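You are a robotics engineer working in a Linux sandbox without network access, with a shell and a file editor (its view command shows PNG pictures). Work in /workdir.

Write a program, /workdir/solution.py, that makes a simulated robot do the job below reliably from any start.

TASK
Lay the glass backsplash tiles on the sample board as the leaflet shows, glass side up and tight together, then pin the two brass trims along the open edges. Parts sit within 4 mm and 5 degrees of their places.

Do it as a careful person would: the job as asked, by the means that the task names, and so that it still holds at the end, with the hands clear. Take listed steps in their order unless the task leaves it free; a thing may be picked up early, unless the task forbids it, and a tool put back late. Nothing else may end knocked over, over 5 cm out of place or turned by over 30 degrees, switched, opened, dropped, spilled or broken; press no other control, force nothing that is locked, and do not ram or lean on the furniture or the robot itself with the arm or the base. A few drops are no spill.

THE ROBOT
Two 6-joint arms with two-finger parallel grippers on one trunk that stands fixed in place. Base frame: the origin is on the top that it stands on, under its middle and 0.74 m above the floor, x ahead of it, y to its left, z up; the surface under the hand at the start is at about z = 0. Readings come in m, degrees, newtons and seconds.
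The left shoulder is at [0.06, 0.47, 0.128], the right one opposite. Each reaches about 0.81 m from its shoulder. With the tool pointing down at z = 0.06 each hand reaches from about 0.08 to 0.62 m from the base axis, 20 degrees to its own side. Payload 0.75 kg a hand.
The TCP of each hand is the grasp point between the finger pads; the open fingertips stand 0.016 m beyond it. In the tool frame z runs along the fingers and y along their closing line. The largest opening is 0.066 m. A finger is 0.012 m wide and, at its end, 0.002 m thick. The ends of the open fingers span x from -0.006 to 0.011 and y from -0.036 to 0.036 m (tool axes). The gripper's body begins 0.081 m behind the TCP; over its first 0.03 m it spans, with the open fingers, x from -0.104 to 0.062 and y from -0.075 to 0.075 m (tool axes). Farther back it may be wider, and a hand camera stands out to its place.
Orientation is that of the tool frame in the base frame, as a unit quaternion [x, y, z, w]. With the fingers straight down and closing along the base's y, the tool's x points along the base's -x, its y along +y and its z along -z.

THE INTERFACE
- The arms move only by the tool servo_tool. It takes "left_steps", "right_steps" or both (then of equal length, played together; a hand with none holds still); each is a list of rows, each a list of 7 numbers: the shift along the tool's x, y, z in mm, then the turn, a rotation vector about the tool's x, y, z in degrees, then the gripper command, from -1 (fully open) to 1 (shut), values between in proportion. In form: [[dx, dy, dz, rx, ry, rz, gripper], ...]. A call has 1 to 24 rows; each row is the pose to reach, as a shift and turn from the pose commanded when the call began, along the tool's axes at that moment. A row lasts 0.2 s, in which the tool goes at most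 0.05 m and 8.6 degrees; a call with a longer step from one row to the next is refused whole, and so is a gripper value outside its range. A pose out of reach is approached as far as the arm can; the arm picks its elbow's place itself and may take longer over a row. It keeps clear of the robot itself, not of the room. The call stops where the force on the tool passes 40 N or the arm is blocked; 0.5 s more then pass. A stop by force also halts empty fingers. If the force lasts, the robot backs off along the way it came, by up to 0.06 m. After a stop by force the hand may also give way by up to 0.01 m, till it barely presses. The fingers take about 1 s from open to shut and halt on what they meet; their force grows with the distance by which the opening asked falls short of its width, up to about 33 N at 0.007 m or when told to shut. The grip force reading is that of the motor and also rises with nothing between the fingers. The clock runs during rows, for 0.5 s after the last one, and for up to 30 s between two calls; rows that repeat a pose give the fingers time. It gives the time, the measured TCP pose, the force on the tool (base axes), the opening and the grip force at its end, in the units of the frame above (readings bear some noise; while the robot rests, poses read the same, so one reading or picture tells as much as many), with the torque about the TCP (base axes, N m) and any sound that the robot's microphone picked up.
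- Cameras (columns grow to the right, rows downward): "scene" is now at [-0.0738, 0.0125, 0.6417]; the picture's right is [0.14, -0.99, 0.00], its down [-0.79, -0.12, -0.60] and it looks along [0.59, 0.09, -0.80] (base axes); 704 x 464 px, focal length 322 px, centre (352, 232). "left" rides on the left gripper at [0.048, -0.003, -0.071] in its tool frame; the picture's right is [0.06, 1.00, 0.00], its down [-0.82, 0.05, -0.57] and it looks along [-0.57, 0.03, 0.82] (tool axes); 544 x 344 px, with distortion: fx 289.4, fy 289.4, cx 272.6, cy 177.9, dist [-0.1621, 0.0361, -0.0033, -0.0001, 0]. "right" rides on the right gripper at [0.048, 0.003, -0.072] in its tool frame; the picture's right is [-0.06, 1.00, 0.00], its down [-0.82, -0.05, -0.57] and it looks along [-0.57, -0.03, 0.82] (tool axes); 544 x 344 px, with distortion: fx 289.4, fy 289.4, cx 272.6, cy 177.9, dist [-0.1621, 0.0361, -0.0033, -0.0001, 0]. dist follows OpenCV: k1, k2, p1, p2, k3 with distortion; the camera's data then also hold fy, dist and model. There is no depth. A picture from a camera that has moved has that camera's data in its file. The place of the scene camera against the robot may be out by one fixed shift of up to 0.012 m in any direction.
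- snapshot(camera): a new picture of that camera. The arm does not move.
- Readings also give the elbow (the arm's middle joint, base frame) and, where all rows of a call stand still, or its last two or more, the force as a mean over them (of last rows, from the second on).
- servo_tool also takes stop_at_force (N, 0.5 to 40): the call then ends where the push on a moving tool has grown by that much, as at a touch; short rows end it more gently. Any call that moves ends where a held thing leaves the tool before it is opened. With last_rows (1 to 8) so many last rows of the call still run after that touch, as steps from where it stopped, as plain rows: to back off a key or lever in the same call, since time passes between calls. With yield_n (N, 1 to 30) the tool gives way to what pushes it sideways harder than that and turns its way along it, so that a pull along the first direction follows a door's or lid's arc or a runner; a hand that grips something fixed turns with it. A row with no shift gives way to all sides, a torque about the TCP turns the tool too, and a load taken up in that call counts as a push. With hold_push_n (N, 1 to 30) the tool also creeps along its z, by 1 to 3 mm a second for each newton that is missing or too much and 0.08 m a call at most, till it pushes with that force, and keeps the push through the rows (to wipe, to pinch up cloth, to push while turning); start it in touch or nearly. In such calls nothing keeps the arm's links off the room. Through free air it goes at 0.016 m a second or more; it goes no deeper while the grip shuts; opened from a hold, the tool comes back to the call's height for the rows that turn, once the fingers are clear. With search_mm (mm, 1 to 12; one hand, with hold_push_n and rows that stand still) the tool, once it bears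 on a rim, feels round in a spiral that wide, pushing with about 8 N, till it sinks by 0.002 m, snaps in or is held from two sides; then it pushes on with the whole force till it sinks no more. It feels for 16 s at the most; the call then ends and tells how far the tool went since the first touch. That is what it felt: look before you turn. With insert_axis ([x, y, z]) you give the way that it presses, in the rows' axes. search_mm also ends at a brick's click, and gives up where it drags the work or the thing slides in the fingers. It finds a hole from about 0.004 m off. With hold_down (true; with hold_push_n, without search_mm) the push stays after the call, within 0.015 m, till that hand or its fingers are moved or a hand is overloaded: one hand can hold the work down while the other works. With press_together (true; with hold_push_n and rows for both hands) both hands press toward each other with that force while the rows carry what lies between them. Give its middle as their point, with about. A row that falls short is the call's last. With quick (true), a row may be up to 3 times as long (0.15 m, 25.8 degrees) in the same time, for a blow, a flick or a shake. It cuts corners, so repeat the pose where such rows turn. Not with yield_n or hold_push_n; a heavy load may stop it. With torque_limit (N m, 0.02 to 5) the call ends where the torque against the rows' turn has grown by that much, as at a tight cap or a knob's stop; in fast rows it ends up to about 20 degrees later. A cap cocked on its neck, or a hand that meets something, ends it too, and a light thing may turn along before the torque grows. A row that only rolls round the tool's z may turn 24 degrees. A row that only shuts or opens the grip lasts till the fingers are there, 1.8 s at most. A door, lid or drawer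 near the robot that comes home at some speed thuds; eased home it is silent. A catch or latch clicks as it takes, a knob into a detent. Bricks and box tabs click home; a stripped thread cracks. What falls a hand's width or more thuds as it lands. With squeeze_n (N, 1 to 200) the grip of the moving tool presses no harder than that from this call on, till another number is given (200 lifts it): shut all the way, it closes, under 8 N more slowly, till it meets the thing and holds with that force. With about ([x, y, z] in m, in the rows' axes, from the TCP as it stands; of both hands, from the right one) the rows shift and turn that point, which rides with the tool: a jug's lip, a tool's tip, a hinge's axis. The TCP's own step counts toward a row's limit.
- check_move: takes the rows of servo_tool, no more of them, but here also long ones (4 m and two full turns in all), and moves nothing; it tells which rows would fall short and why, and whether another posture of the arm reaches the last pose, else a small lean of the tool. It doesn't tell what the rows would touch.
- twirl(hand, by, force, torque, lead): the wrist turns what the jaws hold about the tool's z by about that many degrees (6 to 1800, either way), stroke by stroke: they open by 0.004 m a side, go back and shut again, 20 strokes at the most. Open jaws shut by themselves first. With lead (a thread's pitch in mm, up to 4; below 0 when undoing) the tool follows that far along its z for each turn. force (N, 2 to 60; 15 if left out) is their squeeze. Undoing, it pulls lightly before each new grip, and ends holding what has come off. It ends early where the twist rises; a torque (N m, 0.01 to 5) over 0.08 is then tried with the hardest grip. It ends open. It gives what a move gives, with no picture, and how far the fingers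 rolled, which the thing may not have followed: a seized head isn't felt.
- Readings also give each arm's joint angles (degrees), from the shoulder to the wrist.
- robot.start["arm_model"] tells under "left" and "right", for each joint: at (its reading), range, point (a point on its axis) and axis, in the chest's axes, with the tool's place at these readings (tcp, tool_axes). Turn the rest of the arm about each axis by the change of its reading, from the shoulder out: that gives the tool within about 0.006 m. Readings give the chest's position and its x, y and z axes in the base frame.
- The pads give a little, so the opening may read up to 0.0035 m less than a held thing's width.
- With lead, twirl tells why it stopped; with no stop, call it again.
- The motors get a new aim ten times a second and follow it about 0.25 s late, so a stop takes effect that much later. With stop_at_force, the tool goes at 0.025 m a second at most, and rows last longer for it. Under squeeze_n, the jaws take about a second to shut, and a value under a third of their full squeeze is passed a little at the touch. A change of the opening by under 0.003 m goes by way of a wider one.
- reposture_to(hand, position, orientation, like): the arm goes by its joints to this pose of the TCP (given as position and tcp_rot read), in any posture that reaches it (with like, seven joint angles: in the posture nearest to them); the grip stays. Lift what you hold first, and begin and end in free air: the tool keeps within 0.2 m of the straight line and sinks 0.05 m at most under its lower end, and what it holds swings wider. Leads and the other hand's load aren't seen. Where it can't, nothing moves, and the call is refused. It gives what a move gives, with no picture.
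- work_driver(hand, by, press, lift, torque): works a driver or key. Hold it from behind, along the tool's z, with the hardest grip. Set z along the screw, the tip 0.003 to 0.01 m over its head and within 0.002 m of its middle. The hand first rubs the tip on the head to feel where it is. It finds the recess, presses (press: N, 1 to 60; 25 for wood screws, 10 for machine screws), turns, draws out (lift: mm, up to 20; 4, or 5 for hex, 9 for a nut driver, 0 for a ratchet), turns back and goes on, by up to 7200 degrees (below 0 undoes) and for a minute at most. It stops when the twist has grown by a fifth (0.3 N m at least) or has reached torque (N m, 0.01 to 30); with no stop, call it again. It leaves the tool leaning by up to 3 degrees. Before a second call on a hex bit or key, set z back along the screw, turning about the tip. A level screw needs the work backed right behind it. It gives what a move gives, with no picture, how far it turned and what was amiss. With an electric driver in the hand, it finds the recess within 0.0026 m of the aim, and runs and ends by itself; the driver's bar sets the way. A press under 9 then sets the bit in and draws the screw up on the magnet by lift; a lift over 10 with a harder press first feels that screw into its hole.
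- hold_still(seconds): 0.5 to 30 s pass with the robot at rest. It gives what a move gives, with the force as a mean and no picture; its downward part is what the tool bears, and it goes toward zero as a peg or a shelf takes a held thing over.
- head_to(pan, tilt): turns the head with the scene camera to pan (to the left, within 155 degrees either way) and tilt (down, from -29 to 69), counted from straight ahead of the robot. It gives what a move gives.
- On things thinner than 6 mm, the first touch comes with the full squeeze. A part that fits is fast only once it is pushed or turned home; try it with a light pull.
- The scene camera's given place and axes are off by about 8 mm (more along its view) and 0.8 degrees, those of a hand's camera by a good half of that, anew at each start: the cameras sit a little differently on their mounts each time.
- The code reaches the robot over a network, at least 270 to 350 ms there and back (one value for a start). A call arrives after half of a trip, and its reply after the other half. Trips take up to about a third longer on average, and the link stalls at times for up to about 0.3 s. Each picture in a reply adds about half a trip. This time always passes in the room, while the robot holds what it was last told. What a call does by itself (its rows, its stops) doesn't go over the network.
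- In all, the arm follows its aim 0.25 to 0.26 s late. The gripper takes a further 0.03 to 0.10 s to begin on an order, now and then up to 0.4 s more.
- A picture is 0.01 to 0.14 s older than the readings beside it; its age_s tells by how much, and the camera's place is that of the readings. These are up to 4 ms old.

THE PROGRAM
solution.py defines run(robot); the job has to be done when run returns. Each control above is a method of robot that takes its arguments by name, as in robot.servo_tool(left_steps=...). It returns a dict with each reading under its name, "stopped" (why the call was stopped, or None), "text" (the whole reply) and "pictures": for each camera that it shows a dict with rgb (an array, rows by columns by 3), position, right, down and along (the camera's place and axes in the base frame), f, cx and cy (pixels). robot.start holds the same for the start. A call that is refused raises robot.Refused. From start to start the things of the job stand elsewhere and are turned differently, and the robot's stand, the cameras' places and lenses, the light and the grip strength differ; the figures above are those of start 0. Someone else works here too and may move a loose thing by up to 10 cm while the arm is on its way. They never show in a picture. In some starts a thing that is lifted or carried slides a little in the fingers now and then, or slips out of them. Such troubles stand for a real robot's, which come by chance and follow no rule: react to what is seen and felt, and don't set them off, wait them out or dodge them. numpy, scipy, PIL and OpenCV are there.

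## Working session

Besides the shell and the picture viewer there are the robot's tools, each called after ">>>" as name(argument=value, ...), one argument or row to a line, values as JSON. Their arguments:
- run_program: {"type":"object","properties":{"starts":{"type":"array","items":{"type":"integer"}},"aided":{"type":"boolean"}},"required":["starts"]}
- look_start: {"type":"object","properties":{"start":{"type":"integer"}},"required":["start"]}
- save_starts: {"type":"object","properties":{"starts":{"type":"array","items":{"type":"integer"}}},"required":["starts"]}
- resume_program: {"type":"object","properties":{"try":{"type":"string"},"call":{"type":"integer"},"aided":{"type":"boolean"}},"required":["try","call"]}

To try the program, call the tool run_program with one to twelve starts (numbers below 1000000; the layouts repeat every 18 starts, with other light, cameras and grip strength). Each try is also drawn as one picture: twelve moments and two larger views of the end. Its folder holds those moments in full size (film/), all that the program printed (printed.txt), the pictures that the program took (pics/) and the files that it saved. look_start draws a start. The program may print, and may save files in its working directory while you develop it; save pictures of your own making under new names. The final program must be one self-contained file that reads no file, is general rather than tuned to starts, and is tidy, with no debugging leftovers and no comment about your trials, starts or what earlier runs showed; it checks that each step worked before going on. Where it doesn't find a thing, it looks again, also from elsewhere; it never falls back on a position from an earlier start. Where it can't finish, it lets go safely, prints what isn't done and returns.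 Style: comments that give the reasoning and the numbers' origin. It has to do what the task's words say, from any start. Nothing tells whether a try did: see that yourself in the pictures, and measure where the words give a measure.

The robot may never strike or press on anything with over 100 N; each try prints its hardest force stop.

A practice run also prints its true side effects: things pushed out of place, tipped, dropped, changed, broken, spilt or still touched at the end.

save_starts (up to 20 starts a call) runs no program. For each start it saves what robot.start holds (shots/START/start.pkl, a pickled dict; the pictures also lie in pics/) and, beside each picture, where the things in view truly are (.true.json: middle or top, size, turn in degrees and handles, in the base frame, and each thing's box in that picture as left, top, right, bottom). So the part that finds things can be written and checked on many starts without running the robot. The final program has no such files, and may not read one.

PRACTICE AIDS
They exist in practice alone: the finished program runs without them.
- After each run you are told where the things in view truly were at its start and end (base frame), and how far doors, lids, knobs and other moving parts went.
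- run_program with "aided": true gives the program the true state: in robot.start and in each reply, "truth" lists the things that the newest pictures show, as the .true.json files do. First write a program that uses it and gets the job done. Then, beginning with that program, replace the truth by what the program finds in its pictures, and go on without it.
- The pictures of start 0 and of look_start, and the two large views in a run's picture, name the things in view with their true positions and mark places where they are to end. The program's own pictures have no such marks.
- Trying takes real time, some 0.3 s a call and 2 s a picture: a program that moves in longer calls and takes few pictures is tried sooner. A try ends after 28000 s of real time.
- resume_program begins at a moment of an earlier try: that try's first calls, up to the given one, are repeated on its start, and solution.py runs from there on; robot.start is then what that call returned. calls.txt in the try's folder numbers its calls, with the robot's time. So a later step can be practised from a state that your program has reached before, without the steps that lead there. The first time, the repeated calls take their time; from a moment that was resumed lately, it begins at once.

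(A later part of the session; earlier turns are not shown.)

```bash
cd /workdir; cat src/p2_vision.py
```

```text
# ---------------------------------------------------------------------------
# Pictures
# ---------------------------------------------------------------------------

# Hues are log(R/G) and log(B/G), counted from the board's grey.
WOOD_HUE, TRAY_HUE, GREEN_HUE = (0.14, -0.22), (-0.19, 0.11), (-0.17, -0.19)
USUAL_CAST, CAST_SIGMA = np.array([0.06, -0.08]), 0.07
WOOD_OVER_GREY = 0.22  # the table is this much brighter than board and trays (log)
EDGE_NOISE = 0.35  # px, what is left of blur and bloom along a whole edge


class Picture:
    """A hand camera's picture, with the camera's pose and what the fingers hide."""

    def __init__(self, data, mount, hand, gap):
        self.data, self.mount, self.gap = data, mount, gap
        self.camera = hand @ mount
        self.hand = hand
        self.rgb = cv2.GaussianBlur(data["rgb"].astype(np.float32), (0, 0), 0.6)
        self.size = np.array(self.rgb.shape[1::-1])
        self.free = self._free_of_fingers()
        self.colours = self._colours()

    def project(self, points):
        """Pixels of points in the camera's frame; far outside if out of view."""
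        depth = np.maximum(points[..., 2], 1e-3)
        x, y = points[..., 0] / depth, points[..., 1] / depth
        # The lens model holds out to the picture's corners, a slope of about 1.4.
        squeeze = np.minimum(1, 1.9 / np.maximum(np.hypot(x, y), 1e-9))
        x, y = x * squeeze, y * squeeze
        k1, k2, p1, p2, k3 = self.data["dist"]
        r2 = x * x + y * y
        gain = 1 + r2 * (k1 + r2 * (k2 + r2 * k3))
        return np.stack([self.data["f"] * (x * gain + 2 * p1 * x * y + p2 * (r2 + 2 * x * x)) + self.data["cx"],
                         self.data["fy"] * (y * gain + 2 * p2 * x * y + p1 * (r2 + 2 * y * y)) + self.data["cy"]], -1)

    def pixels(self, points):
        """Pixels of points in the base frame."""
        return self.project(apply(inverse(self.camera), points))

    def shows(self, pixels):
        return sample(self.free, pixels) > 0.99

    def _free_of_fingers(self):
        hidden = np.zeros(self.rgb.shape[:2], np.uint8)
        for sign in (1, -1):
            corners = on_finger(FINGER_OUTLINE, self.gap, sign)
            ring = np.linspace(corners, np.roll(corners, -1, 0), 12, axis=1).reshape(-1, 3)
            cv2.fillPoly(hidden, [np.round(self.project(apply(inverse(self.mount), ring))).astype(np.int32)], 1)
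        hidden[[0, -1]] = hidden[:, [0, -1]] = 1
        return 1 - cv2.dilate(hidden, np.ones((7, 7), np.uint8)).astype(np.float32)

    def _colours(self):
        """For each material, a map from 0 to 1 of how much a pixel looks like it."""
        logs = np.log(self.rgb + 5)
        a, b, light = logs[..., 0] - logs[..., 1], logs[..., 2] - logs[..., 1], logs[..., 1]
        usable = (self.free > 0) & (self.rgb.max(2) < 250) & (self.rgb.max(2) > 50)
        cast = colour_cast(a[usable], b[usable])
        a, b = a - cast[0], b - cast[1]

        def near(hue, within):
            return ramp(np.hypot(a - hue[0], b - hue[1]), 2 * within, within)

        grey, wood, tray = near((0, 0), 0.06), near(WOOD_HUE, 0.07), near(TRAY_HUE, 0.07)
        # White glass has the board's hue too, so grey counts little toward the plain brightness.
        plain = np.r_[light[(grey > 0.9) & usable][::3], light[(tray > 0.9) & usable],
                      light[(wood > 0.9) & (self.free > 0)] - WOOD_OVER_GREY]
        light = light - (np.median(plain) if len(plain) > 500 else math.log(150))
        glare = ramp(self.rgb.min(2), 215, 245)
        white = np.maximum(near((-0.02, 0.01), 0.08) * ramp(light, 0.05, 0.35), glare)
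        blue = ramp(b, 0.17, 0.25) * ramp(a, -0.03, -0.1)
        yellow = ramp(-b - 0.9 * a, 0.14, 0.26) * ramp(a, -0.14, -0.08)
        # Brass pales on its way to glare: red and green reach the camera's limit first.
        shine = np.maximum(ramp(light, 0.38, 0.5), ramp(self.rgb[..., :2].min(2), 218, 238)) * ramp(a, -0.2, -0.14) * ramp(b, 0.2, 0.12)
        return {"grey": grey * ramp(light, -0.9, -0.6) * ramp(light, 0.5, 0.3),
                "wood": wood,
                "green": ramp(-a - b, 0.1, 0.22) * ramp(a, -0.02, -0.07) * ramp(b, -0.02, -0.08) * ramp(a, -0.4, -0.3),
                "teal": ramp(-a - 1.5 * np.abs(b - 0.02), 0.18, 0.32),
                "blue": blue,
                "dark blue": blue * ramp(b, 0.33, 0.42),
                "light blue": blue * ramp(b, 0.44, 0.35),
                "white": white,
                "glare": glare,
                "brass": np.minimum(yellow + glare + shine, 1),
                "dark": ramp(light, -0.25, -0.6)}


def sample(image, pixels):
    """Values of an image between its pixels; zero outside it."""
    pixels = np.asarray(pixels, np.float32)
    rows = pixels.reshape(-1, pixels.shape[-2] if pixels.ndim > 1 else 1, 2)
    values = cv2.remap(image, rows, None, cv2.INTER_LINEAR, borderMode=cv2.BORDER_CONSTANT)
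    return values.reshape(pixels.shape[:-1] + image.shape[2:])


def colour_cast(a, b):
    """The tint of light and camera: the offset that best explains the three large surfaces."""
    counts = np.histogram2d(a, b, bins=121, range=[(-0.605, 0.605)] * 2)[0]
    density = cv2.GaussianBlur(counts.astype(np.float32), (0, 0), 2.0)
    score = sum(np.roll(density, (-round(100 * da), -round(100 * db)), (0, 1)) * weight
                for (da, db), weight in (((0, 0), 1.0), (WOOD_HUE, 0.7), (TRAY_HUE, 1.0)))
    offsets = np.stack(np.mgrid[-60:61, -60:61], -1) / 100
    score = (score + 1e-6) * np.exp(-0.5 * np.sum(((offsets - USUAL_CAST) / CAST_SIGMA) ** 2, -1))
    return offsets[np.unravel_index(score.argmax(), score.shape)].astype(np.float32)


# ---------------------------------------------------------------------------
# Fitting known shapes to the edges in a picture
# ---------------------------------------------------------------------------

# Points along one edge, its direction, a point on its inner side, the material
# on that side, and whether that side is brighter (1), darker (-1) or either (0).
Edge = namedtuple("Edge", "points direction inner colour brighter")
Fit = namedtuple("Fit", "pose covariance support seen")


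def straight_edge(start, end, inner, colour, brighter=0):
    length = np.linalg.norm(end - start)
    count = max(3, round(length / (4 * MM)))
    places = (np.arange(count)[:, None] + 1) / (count + 1)
    return Edge(start + places * (end - start), (end - start) / length, inner, colour, brighter)


def box_edges(box, eye, top_only=False):
    """The edges of a box's silhouette as seen from eye, or those of its top face."""
    bounds, edges = np.array([box.low, box.high]), []
    faces = np.array([eye < box.low, eye > box.high])
    for along, i, j in itertools.product(range(3), (0, 1), (0, 1)):
        first, second = [axis for axis in range(3) if axis != along]
        if not (along < 2 and j == 1 if top_only else faces[i, first] != faces[j, second]):
            continue
        start, end = bounds.copy()
        start[first] = end[first] = bounds[i, first]
        start[second] = end[second] = bounds[j, second]
        inner = bounds.mean(0)
        if top_only:
            inner[2] = box.high[2]
        edges.append(straight_edge(start, end, inner, box.colour))
    return edges


def hole_edges():
    angles = np.arange(8) * math.pi / 4
    ring = np.c_[np.cos(angles), np.sin(angles), 0 * angles]
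    return [Edge(np.r_[hole, 0] + HOLE_RADIUS * ring, np.cross((0, 0, 1), ring), np.r_[hole, 0], "dark", -1)
            for hole in HOLES]


def behind(box, points, eye, margin):
    """Which points a box, grown by margin, hides from eye."""
    rays = eye - points
    rays[np.abs(rays) < 1e-9] = 1e-9
    near, far = (box.low - margin - points) / rays, (box.high + margin - points) / rays
    return np.maximum(near, far).min(1) > np.maximum(np.minimum(near, far).max(1), 0)


class Shape:
    """Boxes, and maybe further edges, that move together."""

    def __init__(self, boxes, fixed_edges=(), plain=()):
        self.boxes, self.fixed_edges, self.plain = list(boxes), list(fixed_edges), list(plain)

    def edges(self, eye):
        """The edges that show from eye, which is given in the shape's own frame."""
        edges = [(edge, None) for edge in self.fixed_edges]
        edges += [(edge, box) for box in self.boxes for edge in box_edges(box, eye)]
        shown = []
        for edge, owner in edges:
            keep = np.ones(len(edge.points), bool)
            for box in self.boxes + self.plain:
                if box is not owner:
                    keep &= ~behind(box, edge.points, eye, 0.7 * MM)
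            shown.append((edge, keep))
        return shown


class Outline:
    """A shape's edge points as they fall in a picture at one pose."""

    def __init__(self, picture, shape, pose, covers=()):
        local = inverse(picture.camera) @ pose
        shown = shape.edges(inverse(local)[:3, 3])

        def gather(field):
            return np.concatenate([np.broadcast_to(getattr(edge, field), edge.points.shape) for edge, _ in shown])

        points, keep = gather("points"), np.concatenate([keep for _, keep in shown])
        which = np.repeat(np.arange(len(shown)), [len(keep) for _, keep in shown])
        for box, place in covers:
            keep &= ~behind(box, apply(inverse(place) @ pose, points), apply(inverse(place), picture.camera[:3, 3]), 2 * MM)
        pixels = picture.project(apply(local, points))
        keep &= picture.shows(pixels)
        self.points, self.pixels, self.which = points[keep], pixels[keep], which[keep]
        self.edges, self.picture = [edge for edge, _ in shown], picture
        along = picture.project(apply(local, self.points + 1e-4 * gather("direction")[keep])) - self.pixels
        inward = picture.project(apply(local, self.points + 1e-3 * (gather("inner")[keep] - self.points))) - self.pixels
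        self.spacing = np.linalg.norm(along, axis=1) * 40  # px between neighbouring points
        self.along = along / np.maximum(np.linalg.norm(along, axis=1, keepdims=True), 1e-12)
        across = self.along[:, ::-1] * (1, -1)
        self.outward = across * np.where(np.sum(across * inward, 1) > 0, -1, 1)[:, None]
        # How far each point moves outward in the picture for a step of the shape.
        moved = [picture.project(apply(local @ to_pose(1e-5 * step), self.points)) for step in np.eye(6)]
        self.slopes = np.sum((np.array(moved) - self.pixels) * self.outward, -1).T / 1e-5

    def strengths(self, reach):
        """How much it looks like this edge, from reach px inside to reach px outside."""
        offsets = np.arange(-reach - 2, reach + 3)
        pixels = self.pixels[:, None] + offsets[:, None] * self.outward[:, None]
        profile = sum(sample(self.picture.rgb, pixels + k * self.along[:, None]) for k in (-1.5, 0, 1.5)) / 3
        change = profile[:, 1:-3] - profile[:, 3:-1]
        contrast = np.linalg.norm(change, axis=2)
        likeness = np.ones_like(contrast)
        for index in np.unique(self.which):
            edge, rows = self.edges[index], self.which == index
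            if edge.colour:
                inside = sample(self.picture.colours[edge.colour], pixels[rows])
                likeness[rows] = 0.25 + 0.55 * inside[:, :-4] + 0.2 * np.maximum(inside[:, :-4] - inside[:, 4:], 0)
            contrast[rows] *= edge.brighter * change[rows].sum(2) >= 0
        peak = np.ones_like(contrast, bool)
        peak[:, [0, -1]] = False
        peak[:, 1:-1] = (contrast[:, 1:-1] >= contrast[:, 2:]) & (contrast[:, 1:-1] > contrast[:, :-2])
        # Grain gives contrasts up to about 10 grey levels, a real edge 30 or more.
        strength = peak * likeness * (contrast ** 2 / (contrast ** 2 + 20 ** 2)) * self.picture.shows(pixels[:, 2:-2])
        left, right = np.roll(contrast, 1, 1), np.roll(contrast, -1, 1)
        fraction = np.clip(0.5 * (left - right) / np.minimum(left - 2 * contrast + right, -1e-6), -0.5, 0.5)
        return strength, offsets[2:-2] + fraction


def likeliest_step(outline, covariance, tries=300):
    """The step that brings most of an outline onto edges.

    Each try ties a few random points to edges that are still plausible for
    them, narrowing its pose as it goes. So stray edges can't trap the fit.
    """
    slopes, rng = outline.slopes, np.random.default_rng(0)
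    sigmas = np.sqrt(np.einsum("ni,ij,nj->n", slopes, covariance, slopes))
    reach = int(np.clip(3 * np.percentile(sigmas, 80), 4, 50))
    strength, offsets = outline.strengths(reach)
    steps, spreads = np.zeros((tries, 6)), np.tile(covariance, (tries, 1, 1))
    # Short edges fix directions that long ones leave open, so they are drawn more often.
    chances = 1 / np.sqrt(np.bincount(outline.which)[outline.which])
    for _ in range(14):
        point = rng.choice(len(slopes), tries, p=chances / chances.sum())
        gain = np.einsum("tij,tj->ti", spreads, slopes[point])
        variance = np.sum(gain * slopes[point], 1) + 0.7 ** 2
        miss = offsets[point] - np.sum(steps * slopes[point], 1)[:, None]
        odds = np.cumsum(strength[point] ** 2 * np.exp(-0.25 * miss ** 2 / variance[:, None]), 1)
        drawn = rng.random(tries) * (odds[:, -1] + 0.03)
        tied = drawn < odds[:, -1]
        miss = miss[np.arange(tries), (odds > drawn[:, None]).argmax(1)]
        steps += gain * (tied * miss / variance)[:, None]
        spreads -= gain[:, :, None] * gain[:, None] * (tied / variance)[:, None, None]
    soft = cv2.GaussianBlur(strength.astype(np.float32), (7, 1), 1.2) * 3
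    columns = np.clip(np.round(steps @ slopes.T).astype(int) + reach, 0, 2 * reach)
    weights = np.minimum(1, 12 / np.bincount(outline.which)[outline.which]) ** 0.5
    scores = soft[np.arange(len(slopes)), columns] @ weights
    scores -= 0.25 * np.einsum("ti,ij,tj->t", steps, np.linalg.inv(covariance), steps)
    return steps[scores.argmax()]


def fit_shape(picture, shape, guess, covariance, covers=()):
    """Fits a shape near a guess, whose covariance is given in the shape's own axes.

    covers are (box, pose) pairs that may stand in front of it. The fit's support
    is the share of the outline that lies on fitting edges, seen its length in px.
    """
    pose, prior = guess, np.linalg.inv(covariance)
    outline = Outline(picture, shape, pose, covers)
    for stage in range(6):
        if len(outline.points) < 8:
            return Fit(guess, covariance, 0.0, 0.0)
        if stage < 2:
            step = likeliest_step(outline, covariance if stage == 0 else covariance / 6)
        else:
            strength, offsets = outline.strengths(4)
            best = (strength * np.exp(-0.5 * (offsets / 1.5) ** 2)).argmax(1)
            strength, miss = (values[np.arange(len(best)), best] for values in (strength, offsets))
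            # The errors along one edge go together: it counts as four points at most.
            weights = strength / (1 + (miss / 0.7) ** 2) ** 2 / EDGE_NOISE ** 2
            weights *= np.minimum(1, 4 / np.bincount(outline.which)[outline.which])
            information = prior + outline.slopes.T @ (outline.slopes * weights[:, None])
            step = np.linalg.solve(information, outline.slopes.T @ (weights * miss) - prior @ to_step(inverse(guess) @ pose))
        pose = pose @ to_pose(step)
        if stage < 5:
            outline = Outline(picture, shape, pose, covers)
    lengths = np.minimum(outline.spacing, 8)
    # From close up, the rounding of an edge spans more than a pixel.
    allowed = np.maximum(1, 0.5 * MM * np.linalg.norm(outline.slopes[:, :3], axis=1))
    support = np.sum(lengths * ramp(strength, 0.08, 0.35) * ramp(np.abs(miss) / allowed, 1.8, 1.0)) / lengths.sum()
    return Fit(pose, np.linalg.inv(information), float(support), float(lengths.sum()))


def finger_shape(gap):
    edges = []
    for sign in (1, -1):
        inner = on_finger(np.array([0, 6, -18]) * MM, gap, sign)
        edges += [straight_edge(*on_finger(ends, gap, sign), inner, None, -1) for ends in FINGER_EDGES]
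    return Shape([], edges)


def bevelled(box):
    """A brass bar as its outline shows it: its edges are rounded off."""
    return Box(box.low + 0.35 * MM, box.high - 0.35 * MM, box.colour)


def glass(box):
    """A tile's glass stands 1.7 mm back from the rim of a backing 3 mm thick."""
    return Box(box.low + np.array([1.7, 1.7, 3]) * MM, box.high - np.array([1.7, 1.7, 0]) * MM, box.colour)


def part_shape(kind):
    if kind == MOSAIC:
        square = glass(box_mm((-12.5, -12.5, -4), (12.5, 12.5, 4), None))
        return Shape([Box(square.low + (k * 25 * MM, 0, 0), square.high + (k * 25 * MM, 0, 0), "light blue" if k % 2 else "dark blue")
                      for k in range(-2, 3)])
    return Shape([(bevelled if kind.colour == "brass" else glass)(part_box(kind))])


def board_shape(laid=(), with_tiles=True):
    """The board with what is laid on it. Without their own edges, tiles still hide others."""
    tiles = [slot_box(slot) for slot in laid if slot.kind in TILE_KINDS]
    bars = RAILS + [slot_box(slot) for slot in laid if slot.kind in TRIM_KINDS]
    tops = [SLAB] + [glass(box) for box in tiles if with_tiles]
    edges = [edge for box in tops for edge in box_edges(box, np.zeros(3), top_only=True)]
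    return Shape(map(bevelled, bars), edges + hole_edges(), [Box(box.low, box.high - (0, 0, MM), None) for box in tiles])


def laid_shape(slot, others):
    """A laid part, less what its neighbours hide of it."""
    corners = [apply(inverse(slot.place), box_corners(box)) for box in RAILS + [slot_box(other) for other in others]]
    return Shape(part_shape(slot.kind).boxes, plain=[Box(each.min(0), each.max(0) - (0, 0, MM), None) for each in corners])


Looks = namedtuple("Looks", "shades whole runs_on")


def looks(picture, kind, pose):
    """How much a part's top has of each colour, and whether it is seen to end, or to run on, where it should end."""
    length, width, thickness = kind.size

    def shade(colour, points):
        pixels = picture.pixels(apply(pose, points + (0, 0, thickness / 2)))
        shown = picture.shows(pixels)
        return sample(picture.colours[colour], pixels[shown]).mean() if shown.mean() > 0.3 else math.nan

    top = outline_points(length - 8 * MM, width - 8 * MM, 4 * MM)
    shades = {other.colour: np.nan_to_num(shade(other.colour, top))
              for other in TILE_KINDS + TRIM_KINDS if other.size == kind.size}
    if "white" in shades:
        # Any glass may glare, so glare says little.
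        shades["white"] -= 0.75 * np.nan_to_num(shade("glare", top))
    beyond = outline_points(6 * MM, width - 8 * MM, 3 * MM) + (length / 2 + 16 * MM, 0, -thickness / 2)
    ends = np.array([shade(kind.colour, apply(turned, beyond)) for turned in same_looks(kind)])
    return Looks(shades, bool(np.all(ends < 0.6)), bool(np.any(ends > 0.6)))


# ---------------------------------------------------------------------------
# Searching a picture for things whose place isn't known
# ---------------------------------------------------------------------------

WORK_AREA = np.array([(0.02, -0.75), (0.72, 0.75)])  # what the hands can reach on the table
SIGHT = 0.42  # farther from the camera, a pixel covers more than 1.5 mm


class PlanView:
    """A picture as seen from straight above, true to scale at one height."""

    def __init__(self, picture, height, cell):
        self.picture, self.height, self.cell = picture, height, cell
        eye, ahead = picture.camera[:3, 3], picture.camera[:3, 2]
        self.middle = eye[:2] + ahead[:2] * min((eye[2] - height) / max(-ahead[2], 0.1), 0.25)
        self.half = round(0.36 / cell)
        cells = np.stack(np.mgrid[-self.half:self.half + 1, -self.half:self.half + 1][::-1], -1)
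        self.points = np.dstack([self.middle + cells * cell, np.full(cells.shape[:2], height)])
        self.pixels = picture.pixels(self.points).astype(np.float32)
        near = np.linalg.norm(self.points[..., :2] - eye[:2], axis=2) < SIGHT
        inside = np.all((self.points[..., :2] > WORK_AREA[0]) & (self.points[..., :2] < WORK_AREA[1]), 2)
        self.shown = (picture.shows(self.pixels) & near & inside).astype(np.float32)

    def colour(self, name):
        return sample(self.picture.colours[name], self.pixels)

    def search(self, maps, angles, score, count):
        """The best few level poses for a pattern, as (score, pose).

        score gets a function mean(map, x, y, length, width), which gives at every
        cell the mean of a map over that rectangle in the pattern's axes, and the
        share of the rectangle that is shown.
        """
        size, found = 2 * self.half + 1, []
        layers = np.dstack([layer * self.shown for layer in maps] + [self.shown]).astype(np.float32)
        for angle in angles:
            warp = cv2.getRotationMatrix2D((self.half, self.half), angle / DEG, 1)
            turned = cv2.split(cv2.warpAffine(layers, warp, (size, size)))

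            def mean(index, x, y, length, width):
                cells = tuple(2 * int(side / self.cell / 2) + 1 for side in (length, width))
                offset = (-round(y / self.cell), -round(x / self.cell))
                total, shown = (np.roll(cv2.blur(turned[k], cells, borderType=cv2.BORDER_CONSTANT), offset, (0, 1))
                                for k in (index, -1))
                return total / (shown + 0.05), shown

            scores = score(mean).astype(np.float32)
            for _ in range(count):
                _, value, _, (column, row) = cv2.minMaxLoc(scores)
                place = (np.array([column, row]) - self.half) * self.cell
                found.append((value, shift(*self.middle, self.height) @ turn(2, angle) @ shift(*place)))
                cv2.circle(scores, (column, row), round(0.02 / self.cell), -9.0, -1)
        best = []
        for value, pose in sorted(found, key=lambda item: -item[0]):
            if len(best) < count and all(distance(pose, other) > 0.02 or abs(wrap(heading(pose) - heading(other))) > 25 * DEG
                                         for _, other in best):
                best.append((value, pose))
        return best


def sides_mean(mean, index, length, width, gap, band):
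    """A map's means in bands along the four sides of a rectangle, gap outside it."""
    x, y = length / 2 + gap + band / 2, width / 2 + gap + band / 2
    return ([mean(index, sign * x, 0, band, width) for sign in (1, -1)]
            + [mean(index, 0, sign * y, length, band) for sign in (1, -1)])


def board_guesses(picture):
    """Poses at which a grey slab shows, with brass where its rails belong."""
    plan = PlanView(picture, BOARD_TOP, 4 * MM)
    tiles = sum(plan.colour(name) for name in ("green", "teal", "blue", "white"))
    slab = np.minimum(plan.colour("grey") + 0.5 * tiles, 1)
    length, width = (SLAB.high - SLAB.low)[:2]

    def score(mean):
        inside, shown = mean(0, 0, 0, length, width)
        total = inside * ramp(shown, 0.1, 0.5)
        for outside, seen in sides_mean(mean, 0, length, width, 4 * MM, 20 * MM):
            total += 0.25 * (0.5 - outside) * ramp(seen, 0, 0.4) * inside
        for rail in RAILS:
            brass, seen = mean(1, *(rail.low + rail.high)[:2] / 2, *((rail.high - rail.low)[:2] + 16 * MM))
            total += 0.6 * (brass - 0.1) * ramp(seen, 0, 0.4) * inside
        return total

    return [pose for _, pose in plan.search([slab, plan.colour("brass")], np.arange(0, 360, 5) * DEG, score, 4)]


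def part_guesses(picture, kind, height, count):
    """Poses at which a patch of a part's colour and size shows."""
    plan = PlanView(picture, height + kind.size[2] / 2, 3 * MM)
    own = plan.colour(kind.colour)
    length, width = kind.size[:2]

    def score(mean):
        # Glare hides the glass's colour in places, so it counts for a little.
        inside, shown = mean(1, 0, 0, length - 3 * MM, width - 3 * MM)
        sides = sides_mean(mean, 0, length, width, 6 * MM, 9 * MM)
        spill = np.max([outside + 0.4 * (1 - seen) for outside, seen in sides], 0)
        return inside * ramp(shown, 0.3, 0.8) - 0.6 * spill - 0.1 * sum(outside for outside, _ in sides)

    angles = np.arange(0, 360 / len(same_looks(kind)), 4 if kind.colour == "brass" else 7.5) * DEG
    found = plan.search([own, np.maximum(own, 0.5 * plan.colour("glare"))], angles, score, count)
    return [pose @ shift(z=-kind.size[2] / 2) for value, pose in found if value > 0.2]
```

```bash
cd /workdir; cat src/p4_things.py src/p5_plan.py
```

```text
# ---------------------------------------------------------------------------
# Where things are
# ---------------------------------------------------------------------------

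# The joints read off by constant angles, drawn anew at each start. With those
# known, the hand's pose is still out by about this much, changing with posture.
OFFSET_SIGMA = np.array([1.5, 1.5, 1.5, 3, 3, 3]) * DEG
LEFT_OVER = spread(1.8, 0.45)
# The share of an outline that has to lie on edges. Chance fits are more likely the
# wider the search; a part's fit may be weaker, as its colour is checked too.
SURE_SUPPORT, GOOD_SUPPORT, FAIR_SUPPORT = 0.8, 0.72, 0.6


class Calibration:
    """A Kalman filter over both arms' joint offsets and the board's place and heading."""

    def __init__(self):
        self.state = np.zeros(15)
        self.covariance = np.diag(np.r_[OFFSET_SIGMA, OFFSET_SIGMA, 1, 1, 10] ** 2)

    def board(self, state=None):
        x, y, angle = (self.state if state is None else state)[12:]
        return shift(x, y, BOARD_TOP) @ turn(2, angle)

    def learn(self, arm, fit):
        """Takes in a fit of the board, made where the arm now stands. False if it makes no sense."""
        own = slice(0, 6) if arm.side == "left" else slice(6, 12)
        read, seen = arm.joints - arm.offsets, inverse(arm.hand) @ fit.pose

        def miss(state):
            return to_step(inverse(forward(arm.side, read + state[own]) @ seen) @ self.board(state))

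        # Second try: the board is loose, and may have been moved since the last view.
        for moved in (self.covariance[12, 12] == 1, True):
            prior, covariance = self.state.copy(), self.covariance.copy()
            if moved:
                prior[12:] = *fit.pose[:2, 3], heading(fit.pose)
                covariance[12:, 12:] += np.diag([0.1, 0.1, 0.5]) ** 2
            state = prior
            for _ in range(3):
                slopes = np.array([miss(state + 1e-6 * step) - miss(state) for step in np.eye(15)]).T / 1e-6
                surprise = slopes @ (state - prior) - miss(state)
                weights = np.linalg.inv(slopes @ covariance @ slopes.T + fit.covariance + LEFT_OVER)
                gain = covariance @ slopes.T @ weights
                state = prior + gain @ surprise
            if surprise @ weights @ surprise < 30:  # chi-square, 6 degrees of freedom
                self.state, self.covariance = state, covariance - gain @ slopes @ covariance
                return True
        return False


def refit(picture, shape, guess, prior, slack, covers=(), least=GOOD_SUPPORT):
    """Fits a shape where it should be, and also with the slack that a nudge would need. None if neither fits."""
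    near, far = (fit_shape(picture, shape, guess, prior + more, covers) for more in (0, slack))
    # The far fit mustn't win merely by hiding a part of its outline.
    better = far.support > max(near.support + 0.05, least + 0.1) and (far.seen > 0.85 * near.seen or near.support < least)
    fit = far if better else near
    return fit if fit.support > least and fit.seen > 60 else None


class Thing:
    """The board or a loose part, followed from picture to picture."""

    least_support = GOOD_SUPPORT

    def __init__(self, pose, covariance, seen_from=None):
        self.pose, self.covariance, self.seen_from = pose, covariance, seen_from

    def follow(self, picture, shape, slack, covers=()):
        # The hand's hidden error changes with its way since the last picture.
        way = np.ones(6) if self.seen_from is None else to_step(inverse(self.seen_from) @ picture.hand)
        share = min(1.0, np.linalg.norm(way[:3]) / 0.1 + np.linalg.norm(way[3:]) / 0.5)
        prior = self.covariance + share * LEFT_OVER + spread(0.3, 0.1)
        fit = refit(picture, shape, self.pose, prior, slack, covers, self.least_support)
        if fit:
            self.pose, self.covariance, self.seen_from = fit.pose, fit.covariance, picture.hand
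        return fit is not None


class Part(Thing):
    """A loose part. Its colour is voted on by all pictures of it."""

    least_support = FAIR_SUPPORT

    def __init__(self, kind, pose, covariance, seen_from=None, rank=(True, 1.0), astray=False):
        super().__init__(pose, covariance, seen_from)
        self.kind, self.rank, self.astray = kind, rank, astray
        self.votes = {}
        # Of a trim, a glimpse tells neither which one it is nor which way up it lies.
        self.examined = kind in TILE_KINDS

    def vote(self, shades):
        for colour, shade in shades.items():
            self.votes[colour] = self.votes.get(colour, 0) + shade
        self.kind = max((kind for kind in TILE_KINDS + TRIM_KINDS if kind.size == self.kind.size),
                        key=lambda kind: self.votes[kind.colour])

    def overlaps(self, other):
        return any(box_distance(part_box(a.kind), (inverse(level(a.pose)) @ b.pose)[:3, 3] * (1, 1, 0)) < 6 * MM
                   and abs(a.pose[2, 3] - b.pose[2, 3]) < 0.03 for a, b in ((self, other), (other, self)))


class Load:
    """A part in the fingers. hold is its pose in the hand's frame."""

    def __init__(self, part, hand):
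        self.part, self.kind, self.taken_at = part, part.kind, hand
        # Shutting puts the part midway between the pads and square to them.
        hold = inverse(hand) @ part.pose
        across = int(np.abs(hold[1, :3]).argmax())
        self.width = self.kind.size[across]
        normal = hold[:3, across] * np.sign(hold[1, across])
        self.hold = to_pose(np.r_[0, 0, 0, np.cross(normal, (0, 1, 0))]) @ hold
        self.hold[1, 3] = 0

    def follow(self, picture):
        """Between the pads it can only slide and swing in their plane."""
        into_part = np.kron(np.eye(2), self.hold[:3, :3].T)
        prior, slack = (into_part @ covariance @ into_part.T
                        for covariance in (spread(1.5, 0.6, 1.2, 0.6, 1.2, 0.5), spread(6, 0.5, 4, 1, 6, 0.5)))
        fit = refit(picture, part_shape(self.kind), picture.hand @ self.hold, prior, slack, least=FAIR_SUPPORT)
        if fit:
            self.hold = inverse(picture.hand) @ fit.pose
        return fit is not None


def sighted_parts(picture, kind, count, tilt):
    """Fits of the parts of one kind that a picture shows, with their looks. They may lie tilted by about tilt degrees."""
    # The usual height of a part's middle. If it lies lower, it is farther along the line of sight.
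    for guess in part_guesses(picture, kind, 24 * MM, count):
        ray = (inverse(guess) @ picture.camera)[:3, 3]
        prior = spread(6, 6, 4, tilt, tilt, 5)
        prior[:3, :3] += np.outer(ray, ray) * (12 * MM / ray[2]) ** 2
        if kind in TRIM_KINDS:
            prior[0, 0] += (12 * MM) ** 2
        fit = fit_shape(picture, part_shape(kind), guess, prior)
        seen = looks(picture, kind, fit.pose)
        if fit.support > SURE_SUPPORT and fit.seen > 120 and -8 * MM < fit.pose[2, 3] < 55 * MM and max(seen.shades.values()) > 0.2:
            yield fit, seen


def bar_shape(length):
    return part_shape(SHORT_TRIM._replace(size=(length,) + SHORT_TRIM.size[1:]))


def trace_bar(picture, guess):
    """Follows a brass bar both ways from a guess at a piece of it.

    Returns the middle and the length of the stretch that shows, and whether both of its ends do.
    """
    pose = guess
    for length, prior in ((0.1, spread(0.1, 8, 8, 1, 3, 5)), (0.15, spread(0.1, 2, 8, 1, 3, 1.5))):
        pose = fit_shape(picture, bar_shape(length), pose, prior).pose
    outline = Outline(picture, bar_shape(0.6), pose)
    strength = outline.strengths(3)[0].max(1)
    # Evidence for the bar at every 4 mm: the two long edges together. What doesn't show counts nothing.
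    cells = np.round((outline.points[:, 0] + 0.3) / (4 * MM)).astype(int)
    evidence = np.bincount(cells, ramp(strength, 0.08, 0.3) - 0.55, 151)
    shown = np.bincount(cells, minlength=151) >= 2
    total = np.r_[0, np.cumsum(np.where(shown, evidence, -0.01))]
    gains = total[None, 76:] - total[:76, None]
    first, last = np.unravel_index(gains.argmax(), gains.shape) + np.array([0, 76])
    ended = shown[max(first - 3, 0):first].all() and shown[last:last + 3].all()
    return pose @ shift((first + last - 1) * 2 * MM - 0.3), (last - first) * 4 * MM, ended


def measure_trim(picture, middle, length):
    """The kind and the fit of a trim that was traced from end to end, or None."""
    eye = picture.camera[:3, 3]
    for kind in TRIM_KINDS:
        # It looks longer or shorter than it is if it lies nearer or farther than guessed.
        pose = shift(*(middle[:3, 3] - eye) * (kind.size[0] / length - 1)) @ middle
        if -15 * MM < pose[2, 3] < 60 * MM:
            fit = fit_shape(picture, part_shape(kind), pose, spread(2.5, 3, 6, 1, 3, 0.7))
            if fit.support > GOOD_SUPPORT:
                return kind, fit
    return None


def pin_signs(picture, kind, pose):
    """How clearly pins show at both ends of a trim, were it rolled by 1, 2 or 3 quarter turns.

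    A pin differs from what lies 9 mm before and after it along the bar; shadows and glare are wider.
    """
    signs = []
    for quarters in (1, 2, 3):
        patch = np.array([(x, y, z) for x in range(-4, 5) for y in (-1.5, 0, 1.5) for z in (1, 3, 5, 7)]) * MM
        ends = []
        for foot in pin_feet(kind):
            here, before, after = (sample(picture.rgb, picture.pixels(apply(pose @ turn(0, quarters * math.pi / 2), foot + patch + (x, 0, 0))))
                                   for x in (0, -9 * MM, 9 * MM))
            outside = np.maximum(np.maximum(np.minimum(before, after) - here, here - np.maximum(before, after)), 0)
            # The mean over the pin's length, at the place along the bar where it is greatest.
            ends.append(np.linalg.norm(outside, axis=1).reshape(9, -1).mean(1).max())
        signs.append(min(ends))
    return np.array(signs)


def find_mount(arm):
    """Finds where the camera truly sits, from the open fingers in its picture."""
    picture = arm.picture()
    picture.camera, picture.free[4:-4, 4:-4] = arm.mount, 1
    # The task gives about 4 mm and 0.4 degrees for this error.
    turned = adjoint(arm.mount)
    fit = fit_shape(picture, finger_shape(arm.gap), np.eye(4), turned @ spread(4, 4, 5.5, 0.3, 0.3, 0.3) @ turned.T)
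    if fit.support > 0.85:
        arm.mount = inverse(fit.pose) @ arm.mount
    return fit.support > 0.85


def find_board(picture, shape, covers=(), near=None):
    """The best fit of the board anywhere in a picture, or None."""
    wide = spread(12, 12, 12, 4, 4, 5)
    fits = [] if near is None else [fit_shape(picture, shape, near, wide, covers)]
    if not fits or fits[0].support < 0.85:
        fits += [fit_shape(picture, shape, guess, wide, covers) for guess in board_guesses(picture)]
    fits = [fit for fit in fits if fit.support > GOOD_SUPPORT and fit.seen > 500 and fit.covariance[:2, :2].trace() < (3 * MM) ** 2]
    return max(fits, key=lambda fit: fit.support, default=None)


def hand_pose(x, y, z, facing, lean=0.0):
    """A hand whose camera faces this way; the fingers lean that way too by lean."""
    return shift(x, y, z) @ turn(2, facing) @ turn(1, -lean) @ POINTING_DOWN


def vantage(target, height, facing, lean):
    """The hand at a height, with a point just under the fingertips in its picture."""
    hand = hand_pose(0, 0, height, facing, lean)
    eye, ray = apply(hand, (0.044, 0, -0.087)), hand[:3, :3] @ (-0.35, 0, 1)
    return shift(*(target - eye - ray * (target[2] - eye[2]) / ray[2])) @ hand


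# ---------------------------------------------------------------------------
# Choosing arm, grip and way
# ---------------------------------------------------------------------------

HOVER = 42 * MM
LOWEST_HOVER = 68 * MM  # a carried trim's pins then clear a trim on its cradles by 14 mm
# Leaning the hand lengthens the reach. Beyond these its cameras come near the parts.
LEANS = np.array([0, 8, -8, 16, -16, 23, -23, 30]) * DEG
# The fingertips go this far under a part's top: nearly to a tile's underside,
# and on a trim so that its pins are well in before a finger meets the tiles.
TILE_GRIP, TRIM_GRIP = 6.3 * MM, 8.5 * MM
# Two hands on one trim grip this far to either side of its middle, which leaves 12 mm between their fingers.
TRIM_OFFSET = 15 * MM
# How much wider than a part the fingers open to take it, and what less room costs.
FINGER_PLAYS = [16 * MM, 8 * MM]
CRAMPED = dict(zip(FINGER_PLAYS + [0.0], (0, 2, 20)))

Grip = namedtuple("Grip", "side lean along")


def above(hand):
    return shift(z=max(HOVER, LOWEST_HOVER - hand[2, 3])) @ hand


def grip_pose(kind, lean, along=0.0):
    """The hand in a part's frame: it grips across the width and faces along x."""
    depth = TRIM_GRIP if kind in TRIM_KINDS else TILE_GRIP
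    height = kind.size[2] / 2 - depth + TIP_HALF_WIDTH * abs(math.sin(lean))
    return shift(along, 0, height) @ turn(1, -lean) @ POINTING_DOWN


class Room:
    """What stands up from the table and has to be kept clear of."""

    # The camera mast and the arms' feet: x, y, radius, height.
    POSTS = [(0, 0, 0.06, 0.7), (0.06, 0.47, 0.085, 0.16), (0.06, -0.47, 0.085, 0.16)]
    HAND = np.r_[box_corners(HAND_BODY), [(0, -0.036, 0), (0, 0.036, 0)]]
    # The robot keeps the gripper off the arm's own foot. By check_move, that comes to keeping the
    # fingers' roots 131 mm from its axis, give or take 9 mm. Cost sets in with 8 mm more for errors.
    FINGER_ROOTS, FOOT_RADIUS, FOOT_TOP = np.array([(-6, -38, -64), (-6, 38, -64)]) * MM, 0.148, 0.17
    CLEAR_HEIGHT = 55 * MM  # of a carried part, over whatever lies on the table

    def __init__(self):
        self.leaflet = np.array([0.4, 0.05])
        self.left_wall = 0.59  # it can't be nearer than the left arm's foot allows
        self.snags = []

    def put_leaflet_behind(self, board):
        """The leaflet's stand begins 45 mm or more beyond the board, and about in line with it."""
        self.leaflet = np.array([apply(board, box_corners(SLAB))[:, 0].max() + 0.04, board[1, 3]])

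    def find_left_wall(self, picture):
        """The wall lies at least as far out as the table's wood is seen to go."""
        ys = np.arange(self.left_wall, 0.85, 5 * MM)
        points = np.array([[(x, y, 0) for x in np.arange(0.15, 0.7, 10 * MM)] for y in ys])
        pixels = picture.pixels(points)
        shown = picture.shows(pixels) & (np.linalg.norm(points - picture.camera[:3, 3], axis=2) < 0.5)
        wood = (sample(picture.colours["wood"], pixels) * shown).sum(1)
        self.left_wall = ys[wood > np.maximum(6, shown.sum(1) / 2)].max(initial=self.left_wall)

    def intrusion(self, points):
        """How deep the worst of some points reaches into anything."""
        x, y, z = points.T
        # The stand is 0.42 m wide and 0.27 m high, and its face leans back by 30 degrees.
        depths = [np.minimum.reduce([x - self.leaflet[0] - 0.6 * z, 0.26 - np.abs(y - self.leaflet[1]), 0.29 - z])]
        depths += [np.minimum(radius - np.hypot(x - a, y - b), height - z) for a, b, radius, height in self.POSTS]
        # Ornaments stand in the far right corner; walls run along the back and the left.
        depths += [np.minimum.reduce([x - 0.5, -0.42 - y, 0.22 - z]), x - 0.76, y - self.left_wall + 15 * MM]
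        return max(0.0, np.max(depths))

    def strain(self, arm, *hands):
        """A cost for working at poses: infinite out of reach, about 1 for a mild drawback."""
        joints = [arm.solve(hand) for hand in hands]
        if any(angles is None for angles in joints):
            return math.inf
        # A straight elbow makes the hand unsteady, a twisted wrist means long turns.
        stretch = ramp(min(angles[2] for angles in joints), 70 * DEG, 32 * DEG)
        # Where a hand has met something before, it likely would again.
        snags = sum(distance(hands[0], snag) < 7 * MM and abs(hands[0][:3, 1] @ snag[:3, 1]) > 0.9 for snag in self.snags)
        crowding = 0.0
        if np.linalg.norm(hands[0][:3, 3] - shoulder(arm.side)) < 0.28:
            roots = apply(forward(arm.side, joints[0] - arm.offsets), self.FINGER_ROOTS)
            inside = self.FOOT_RADIUS - np.linalg.norm(roots[:, :2] - shoulder(arm.side)[:2], axis=1)
            crowding = np.max(inside * (roots[:, 2] < self.FOOT_TOP), initial=0) / (2.5 * MM)
        return (3 * stretch ** 2 + 0.4 * (joints[0][5] / math.pi) ** 2 + 6 * snags + crowding
                + self.intrusion(apply(hands[0], self.HAND)) / (8 * MM))

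    def route(self, arm, goal, carried):
        """Poses on the way to a goal, the goal last. carried are points that ride with the hand."""
        start, end = arm.hand, arm.solve(goal, SAFE_LEEWAY / 2)
        if end is None:
            return [goal]
        points = np.r_[self.HAND, carried]

        def via(x, y, share, z=None):
            pose = forward(arm.side, arm.joints + share * (end - arm.joints))
            pose[:3, 3] = x, y, start[2, 3] + share * (goal[2, 3] - start[2, 3]) if z is None else z
            return pose

        def cost(poses):
            joints, worst = arm.joints, 0.0
            for pose in poses:
                if arm.solve(pose, SAFE_LEEWAY / 2) is None:
                    return math.inf
                for joints in arm.line(joints, pose, TRAVEL_STEP):
                    moved = apply(forward(arm.side, joints), points)
                    worst = max(worst, self.intrusion(moved), self.CLEAR_HEIGHT - moved[len(self.HAND):, 2].min(initial=1))
            return worst + len(poses) * MM

        (x0, y0), (x1, y1) = start[:2, 3], goal[:2, 3]
        inner = np.clip(min(x0, x1), 0.24, 0.34)
        routes = [[goal], [via(x0, y1, 0.7), goal], [via(x1, y0, 0.3), goal], [via(inner, y0, 0.2), via(inner, y1, 0.8), goal]]
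        # A trim that is turned up on the way needs half its length of height for that.
        routes += [[via(x, y, share, 0.2), goal] for x, y, share in ((x0, y0, 0.1), (x1, y1, 0.9), (inner, y0, 0.3), (inner, y1, 0.7))]
        return min(routes, key=cost)


def finger_play(obstacles, kind, pose, grip):
    """How much wider than a part the fingers can open without meeting any (box, pose); 0 if they have no room."""
    width = np.abs(grip[:3, 1]) @ kind.size
    for play in FINGER_PLAYS:
        # Heights are known to about 3 mm, so the finger's last 3 mm are left out.
        finger = np.array([(x, y, -z) for x in (-7, 0, 7) for y, z in ((-2, 3), (3, 3), (5.5, 8), (8, 13))]) * MM
        points = apply(pose @ grip, np.r_[on_finger(finger, width + play, 1), on_finger(finger, width + play, -1)])
        if all(box_distance(box, apply(inverse(place), points)).min() > 0 for box, place in obstacles):
            return play
    return 0.0


def grips(room, arms, kind, pose, crosswise=True, obstacles=(), among=None):
    """For each grip that can be had on a part, its cost and the part's pose turned to suit it."""
    found = {}
    turns = same_looks(kind) if crosswise else same_looks(GREEN)
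    # Off its middle a part tends to turn in the fingers, so that is a last resort. Trims are too heavy for much of it.
    offset = TRIM_OFFSET if kind in TRIM_KINDS else min(25 * MM, kind.size[0] / 5)
    for along in offset * np.array([0, -1, 1, -2, 2][:3 if kind in TRIM_KINDS else 5]):
        plays = [finger_play(obstacles, kind, pose @ turned, grip_pose(kind, 0, along)) for turned in turns]
        for arm, lean in itertools.product(arms, LEANS):
            grip, local = Grip(arm.side, lean, along), grip_pose(kind, lean, along)
            if np.linalg.norm(pose[:3, 3] - shoulder(arm.side)) > 0.74 or (among and grip not in among):
                continue
            cost, index = min((room.strain(arm, pose @ turned @ local, above(pose @ turned @ local)) + CRAMPED[plays[index]], index)
                              for index, turned in enumerate(turns))
            if cost < math.inf:
                found[grip] = cost + (lean / (35 * DEG)) ** 2 + 1.7 * abs(along) / offset, pose @ turns[index]
    return found


def cheapest(first, second):
    """The cost and the grip that suit two sets of grips best; the grip is None if they share none."""
    return min([(first[grip][0] + second[grip][0], grip) for grip in first if grip in second] or [(math.inf, None)])


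Handover = namedtuple("Handover", "cost giver first taker second meeting")


def plan_handover(room, arms, part, obstacles):
    """How one hand can lift a trim that lies on its back or side, and hold it out for the other to take by its face.

    first and second are the two hands in the trim's frame, meeting is the trim's pose in the air.
    """
    kind, rng = part.kind, np.random.default_rng(0)
    as_it_lies = max((turn(0, quarters * math.pi / 2) for quarters in range(4)), key=lambda roll: (part.pose @ roll)[2, 2])
    seconds = [shift(along) @ turned @ grip_pose(kind, lean)
               for along in (TRIM_OFFSET, -TRIM_OFFSET) for turned in same_looks(kind) for lean in LEANS[[0, 3, 4, 6, 7]]]
    body = np.array(list(itertools.product(*np.linspace(HAND_BODY.low, HAND_BODY.high, 6).T)))
    lifts = []
    for giver, first in itertools.product(arms, (as_it_lies @ grip for grip in seconds)):
        hand = part.pose @ first
        cost = room.strain(giver, hand, above(hand)) + CRAMPED[finger_play(obstacles, kind, part.pose, first)]
        if cost < math.inf:
            # The second grip lies on the trim's other half, and keeps the grippers' bodies apart.
            matches = [index for index, second in enumerate(seconds) if first[0, 3] * second[0, 3] < 0
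                       and box_distance(HAND_BODY, apply(inverse(first) @ second, body)).min() > 5 * MM]
            lifts.append((cost + 3 * first[0, 2] ** 2, giver, first, matches))

    def strain(arm, hand):
        joints = arm.solve(hand)
        if joints is None:
            return math.inf
        # A hand that isn't pointing down may bring its body or its wrist near the table.
        bulk = apply(hand, np.r_[box_corners(HAND_BODY), box_corners(WRIST)])
        return (room.strain(arm, hand, hand @ shift(z=-HOVER)) + room.intrusion(bulk) / (8 * MM)
                + 20 * ramp(bulk[:, 2].min(), 0.09, 0.04) + 0.2 * joints[3] ** 2 + ((joints[4] - 65 * DEG) / (45 * DEG)) ** 4)

    best = Handover(math.inf, *[None] * 5)
    # Few poses suit both arms, and which ones depends on how the trim lies: so draw many between the arms.
    for _ in range(4000):
        if best.cost < 2.8:  # the meeting's height alone costs 1
            break
        meeting = shift(*rng.uniform((0.22, -0.12, 0.2), (0.42, 0.12, 0.33)))
        meeting[:3, :3] = Rotation.from_quat(rng.normal(size=4)).as_matrix()
        place_cost = room.intrusion(apply(meeting, box_corners(part_box(kind)))) / (4 * MM) + 5 * meeting[2, 3]
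        for cost, giver, first, matches in lifts:
            if cost + place_cost < best.cost and (cost := cost + place_cost + strain(giver, meeting @ first)) < best.cost:
                taker = arms[arms[0] is giver]
                for second in (seconds[index] for index in matches):
                    total = cost + strain(taker, meeting @ second) + 3 * second[0, 2] ** 2
                    if total < best.cost:
                        best = Handover(total, giver, first, taker, second, meeting)
    return best


def resting_places(kind, laid):
    """Flat places on the board to set a part down for the other hand, as (cost, pose)."""
    boxes = [SLAB] + RAILS + [slot_box(slot) for slot in laid]
    low, high = (np.array([getattr(box, end) for box in boxes]) for end in ("low", "high"))

    def heights(points, grown):
        inside = np.all((points[:, None, :2] >= low[:, :2] - grown) & (points[:, None, :2] <= high[:, :2] + grown), 2)
        return np.where(inside, high[:, 2], -1).max(1)

    length, width, thickness = kind.size
    # A trim stands on its pins, which have to miss all joints and holes.
    feet, legs, margin = outline_points(0.8 * length, 0.8 * width), 0.0, 0.1 * MM
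    if kind in TRIM_KINDS:
        feet, legs, margin = pin_feet(kind), PIN_LENGTH, 7 * MM
    # The part itself, and the room that the open fingers need.
    needed = np.r_[outline_points(length, width), outline_points(12 * MM, width + 26 * MM)]
    for x, y, angle in itertools.product(np.arange(-140, 141, 20) * MM, np.arange(-105, 106, 15) * MM, np.arange(0, 180, 30) * DEG):
        pose = shift(x, y) @ turn(2, angle)
        points = apply(pose, feet)
        under = np.r_[heights(points, margin), heights(points, -margin if legs else margin)]
        if under.min() < max(under.max(), 0) or np.linalg.norm(points[:, None, :2] - HOLES, axis=2).min() < 1.5 * margin:
            continue
        if heights(apply(pose, needed), 8 * MM).max() <= under[0] + 0.75 * legs:
            # Fingers may disturb laid tiles, so the bare board is better.
            yield (2.0 if under[0] > 0 else 0.0), shift(z=under[0] + legs + thickness / 2) @ pose


# A finger's near and far edge from its tip up, in the hand's frame.
FINGER_SIDES = np.r_[np.linspace((4.9, 0, 0), (14.1, 0, -46), 24), np.linspace((-4.9, 0, 0), (-21.5, 0, -46), 24)] * MM
PUSH_HEIGHT, PUSH_RUN_UP = 2 * MM, 9 * MM


def pushing_poses(direction):
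    """Ways for both fingertips to touch a tile's edge at the origin from behind a direction, as (cost, hand).

    Two fingertips side by side push a tile square, where one would let it jam askew.
    """
    for sign, lean in itertools.product((1, -1), LEANS):
        hand = hand_pose(0, 0, 0, math.atan2(sign * direction[1], sign * direction[0]), lean)
        points = apply(hand, FINGER_SIDES)
        points[:, 2] += (raised := PUSH_HEIGHT - points[:, 2].min())
        ahead = (points[points[:, 2] < 8 * MM] @ direction).max()
        # Fingers that hang over the tile press it down more than they push it.
        overhang = (points[points[:, 2] < 20 * MM] @ direction).max() - ahead
        # Facing the tile, the camera sees the rails behind it.
        cost = (lean / (35 * DEG)) ** 2 + 2 * ramp(overhang, 5 * MM, 10 * MM) + 0.5 * (sign < 0)
        yield cost, shift(*(-ahead * direction + (0, 0, raised))) @ hand
```

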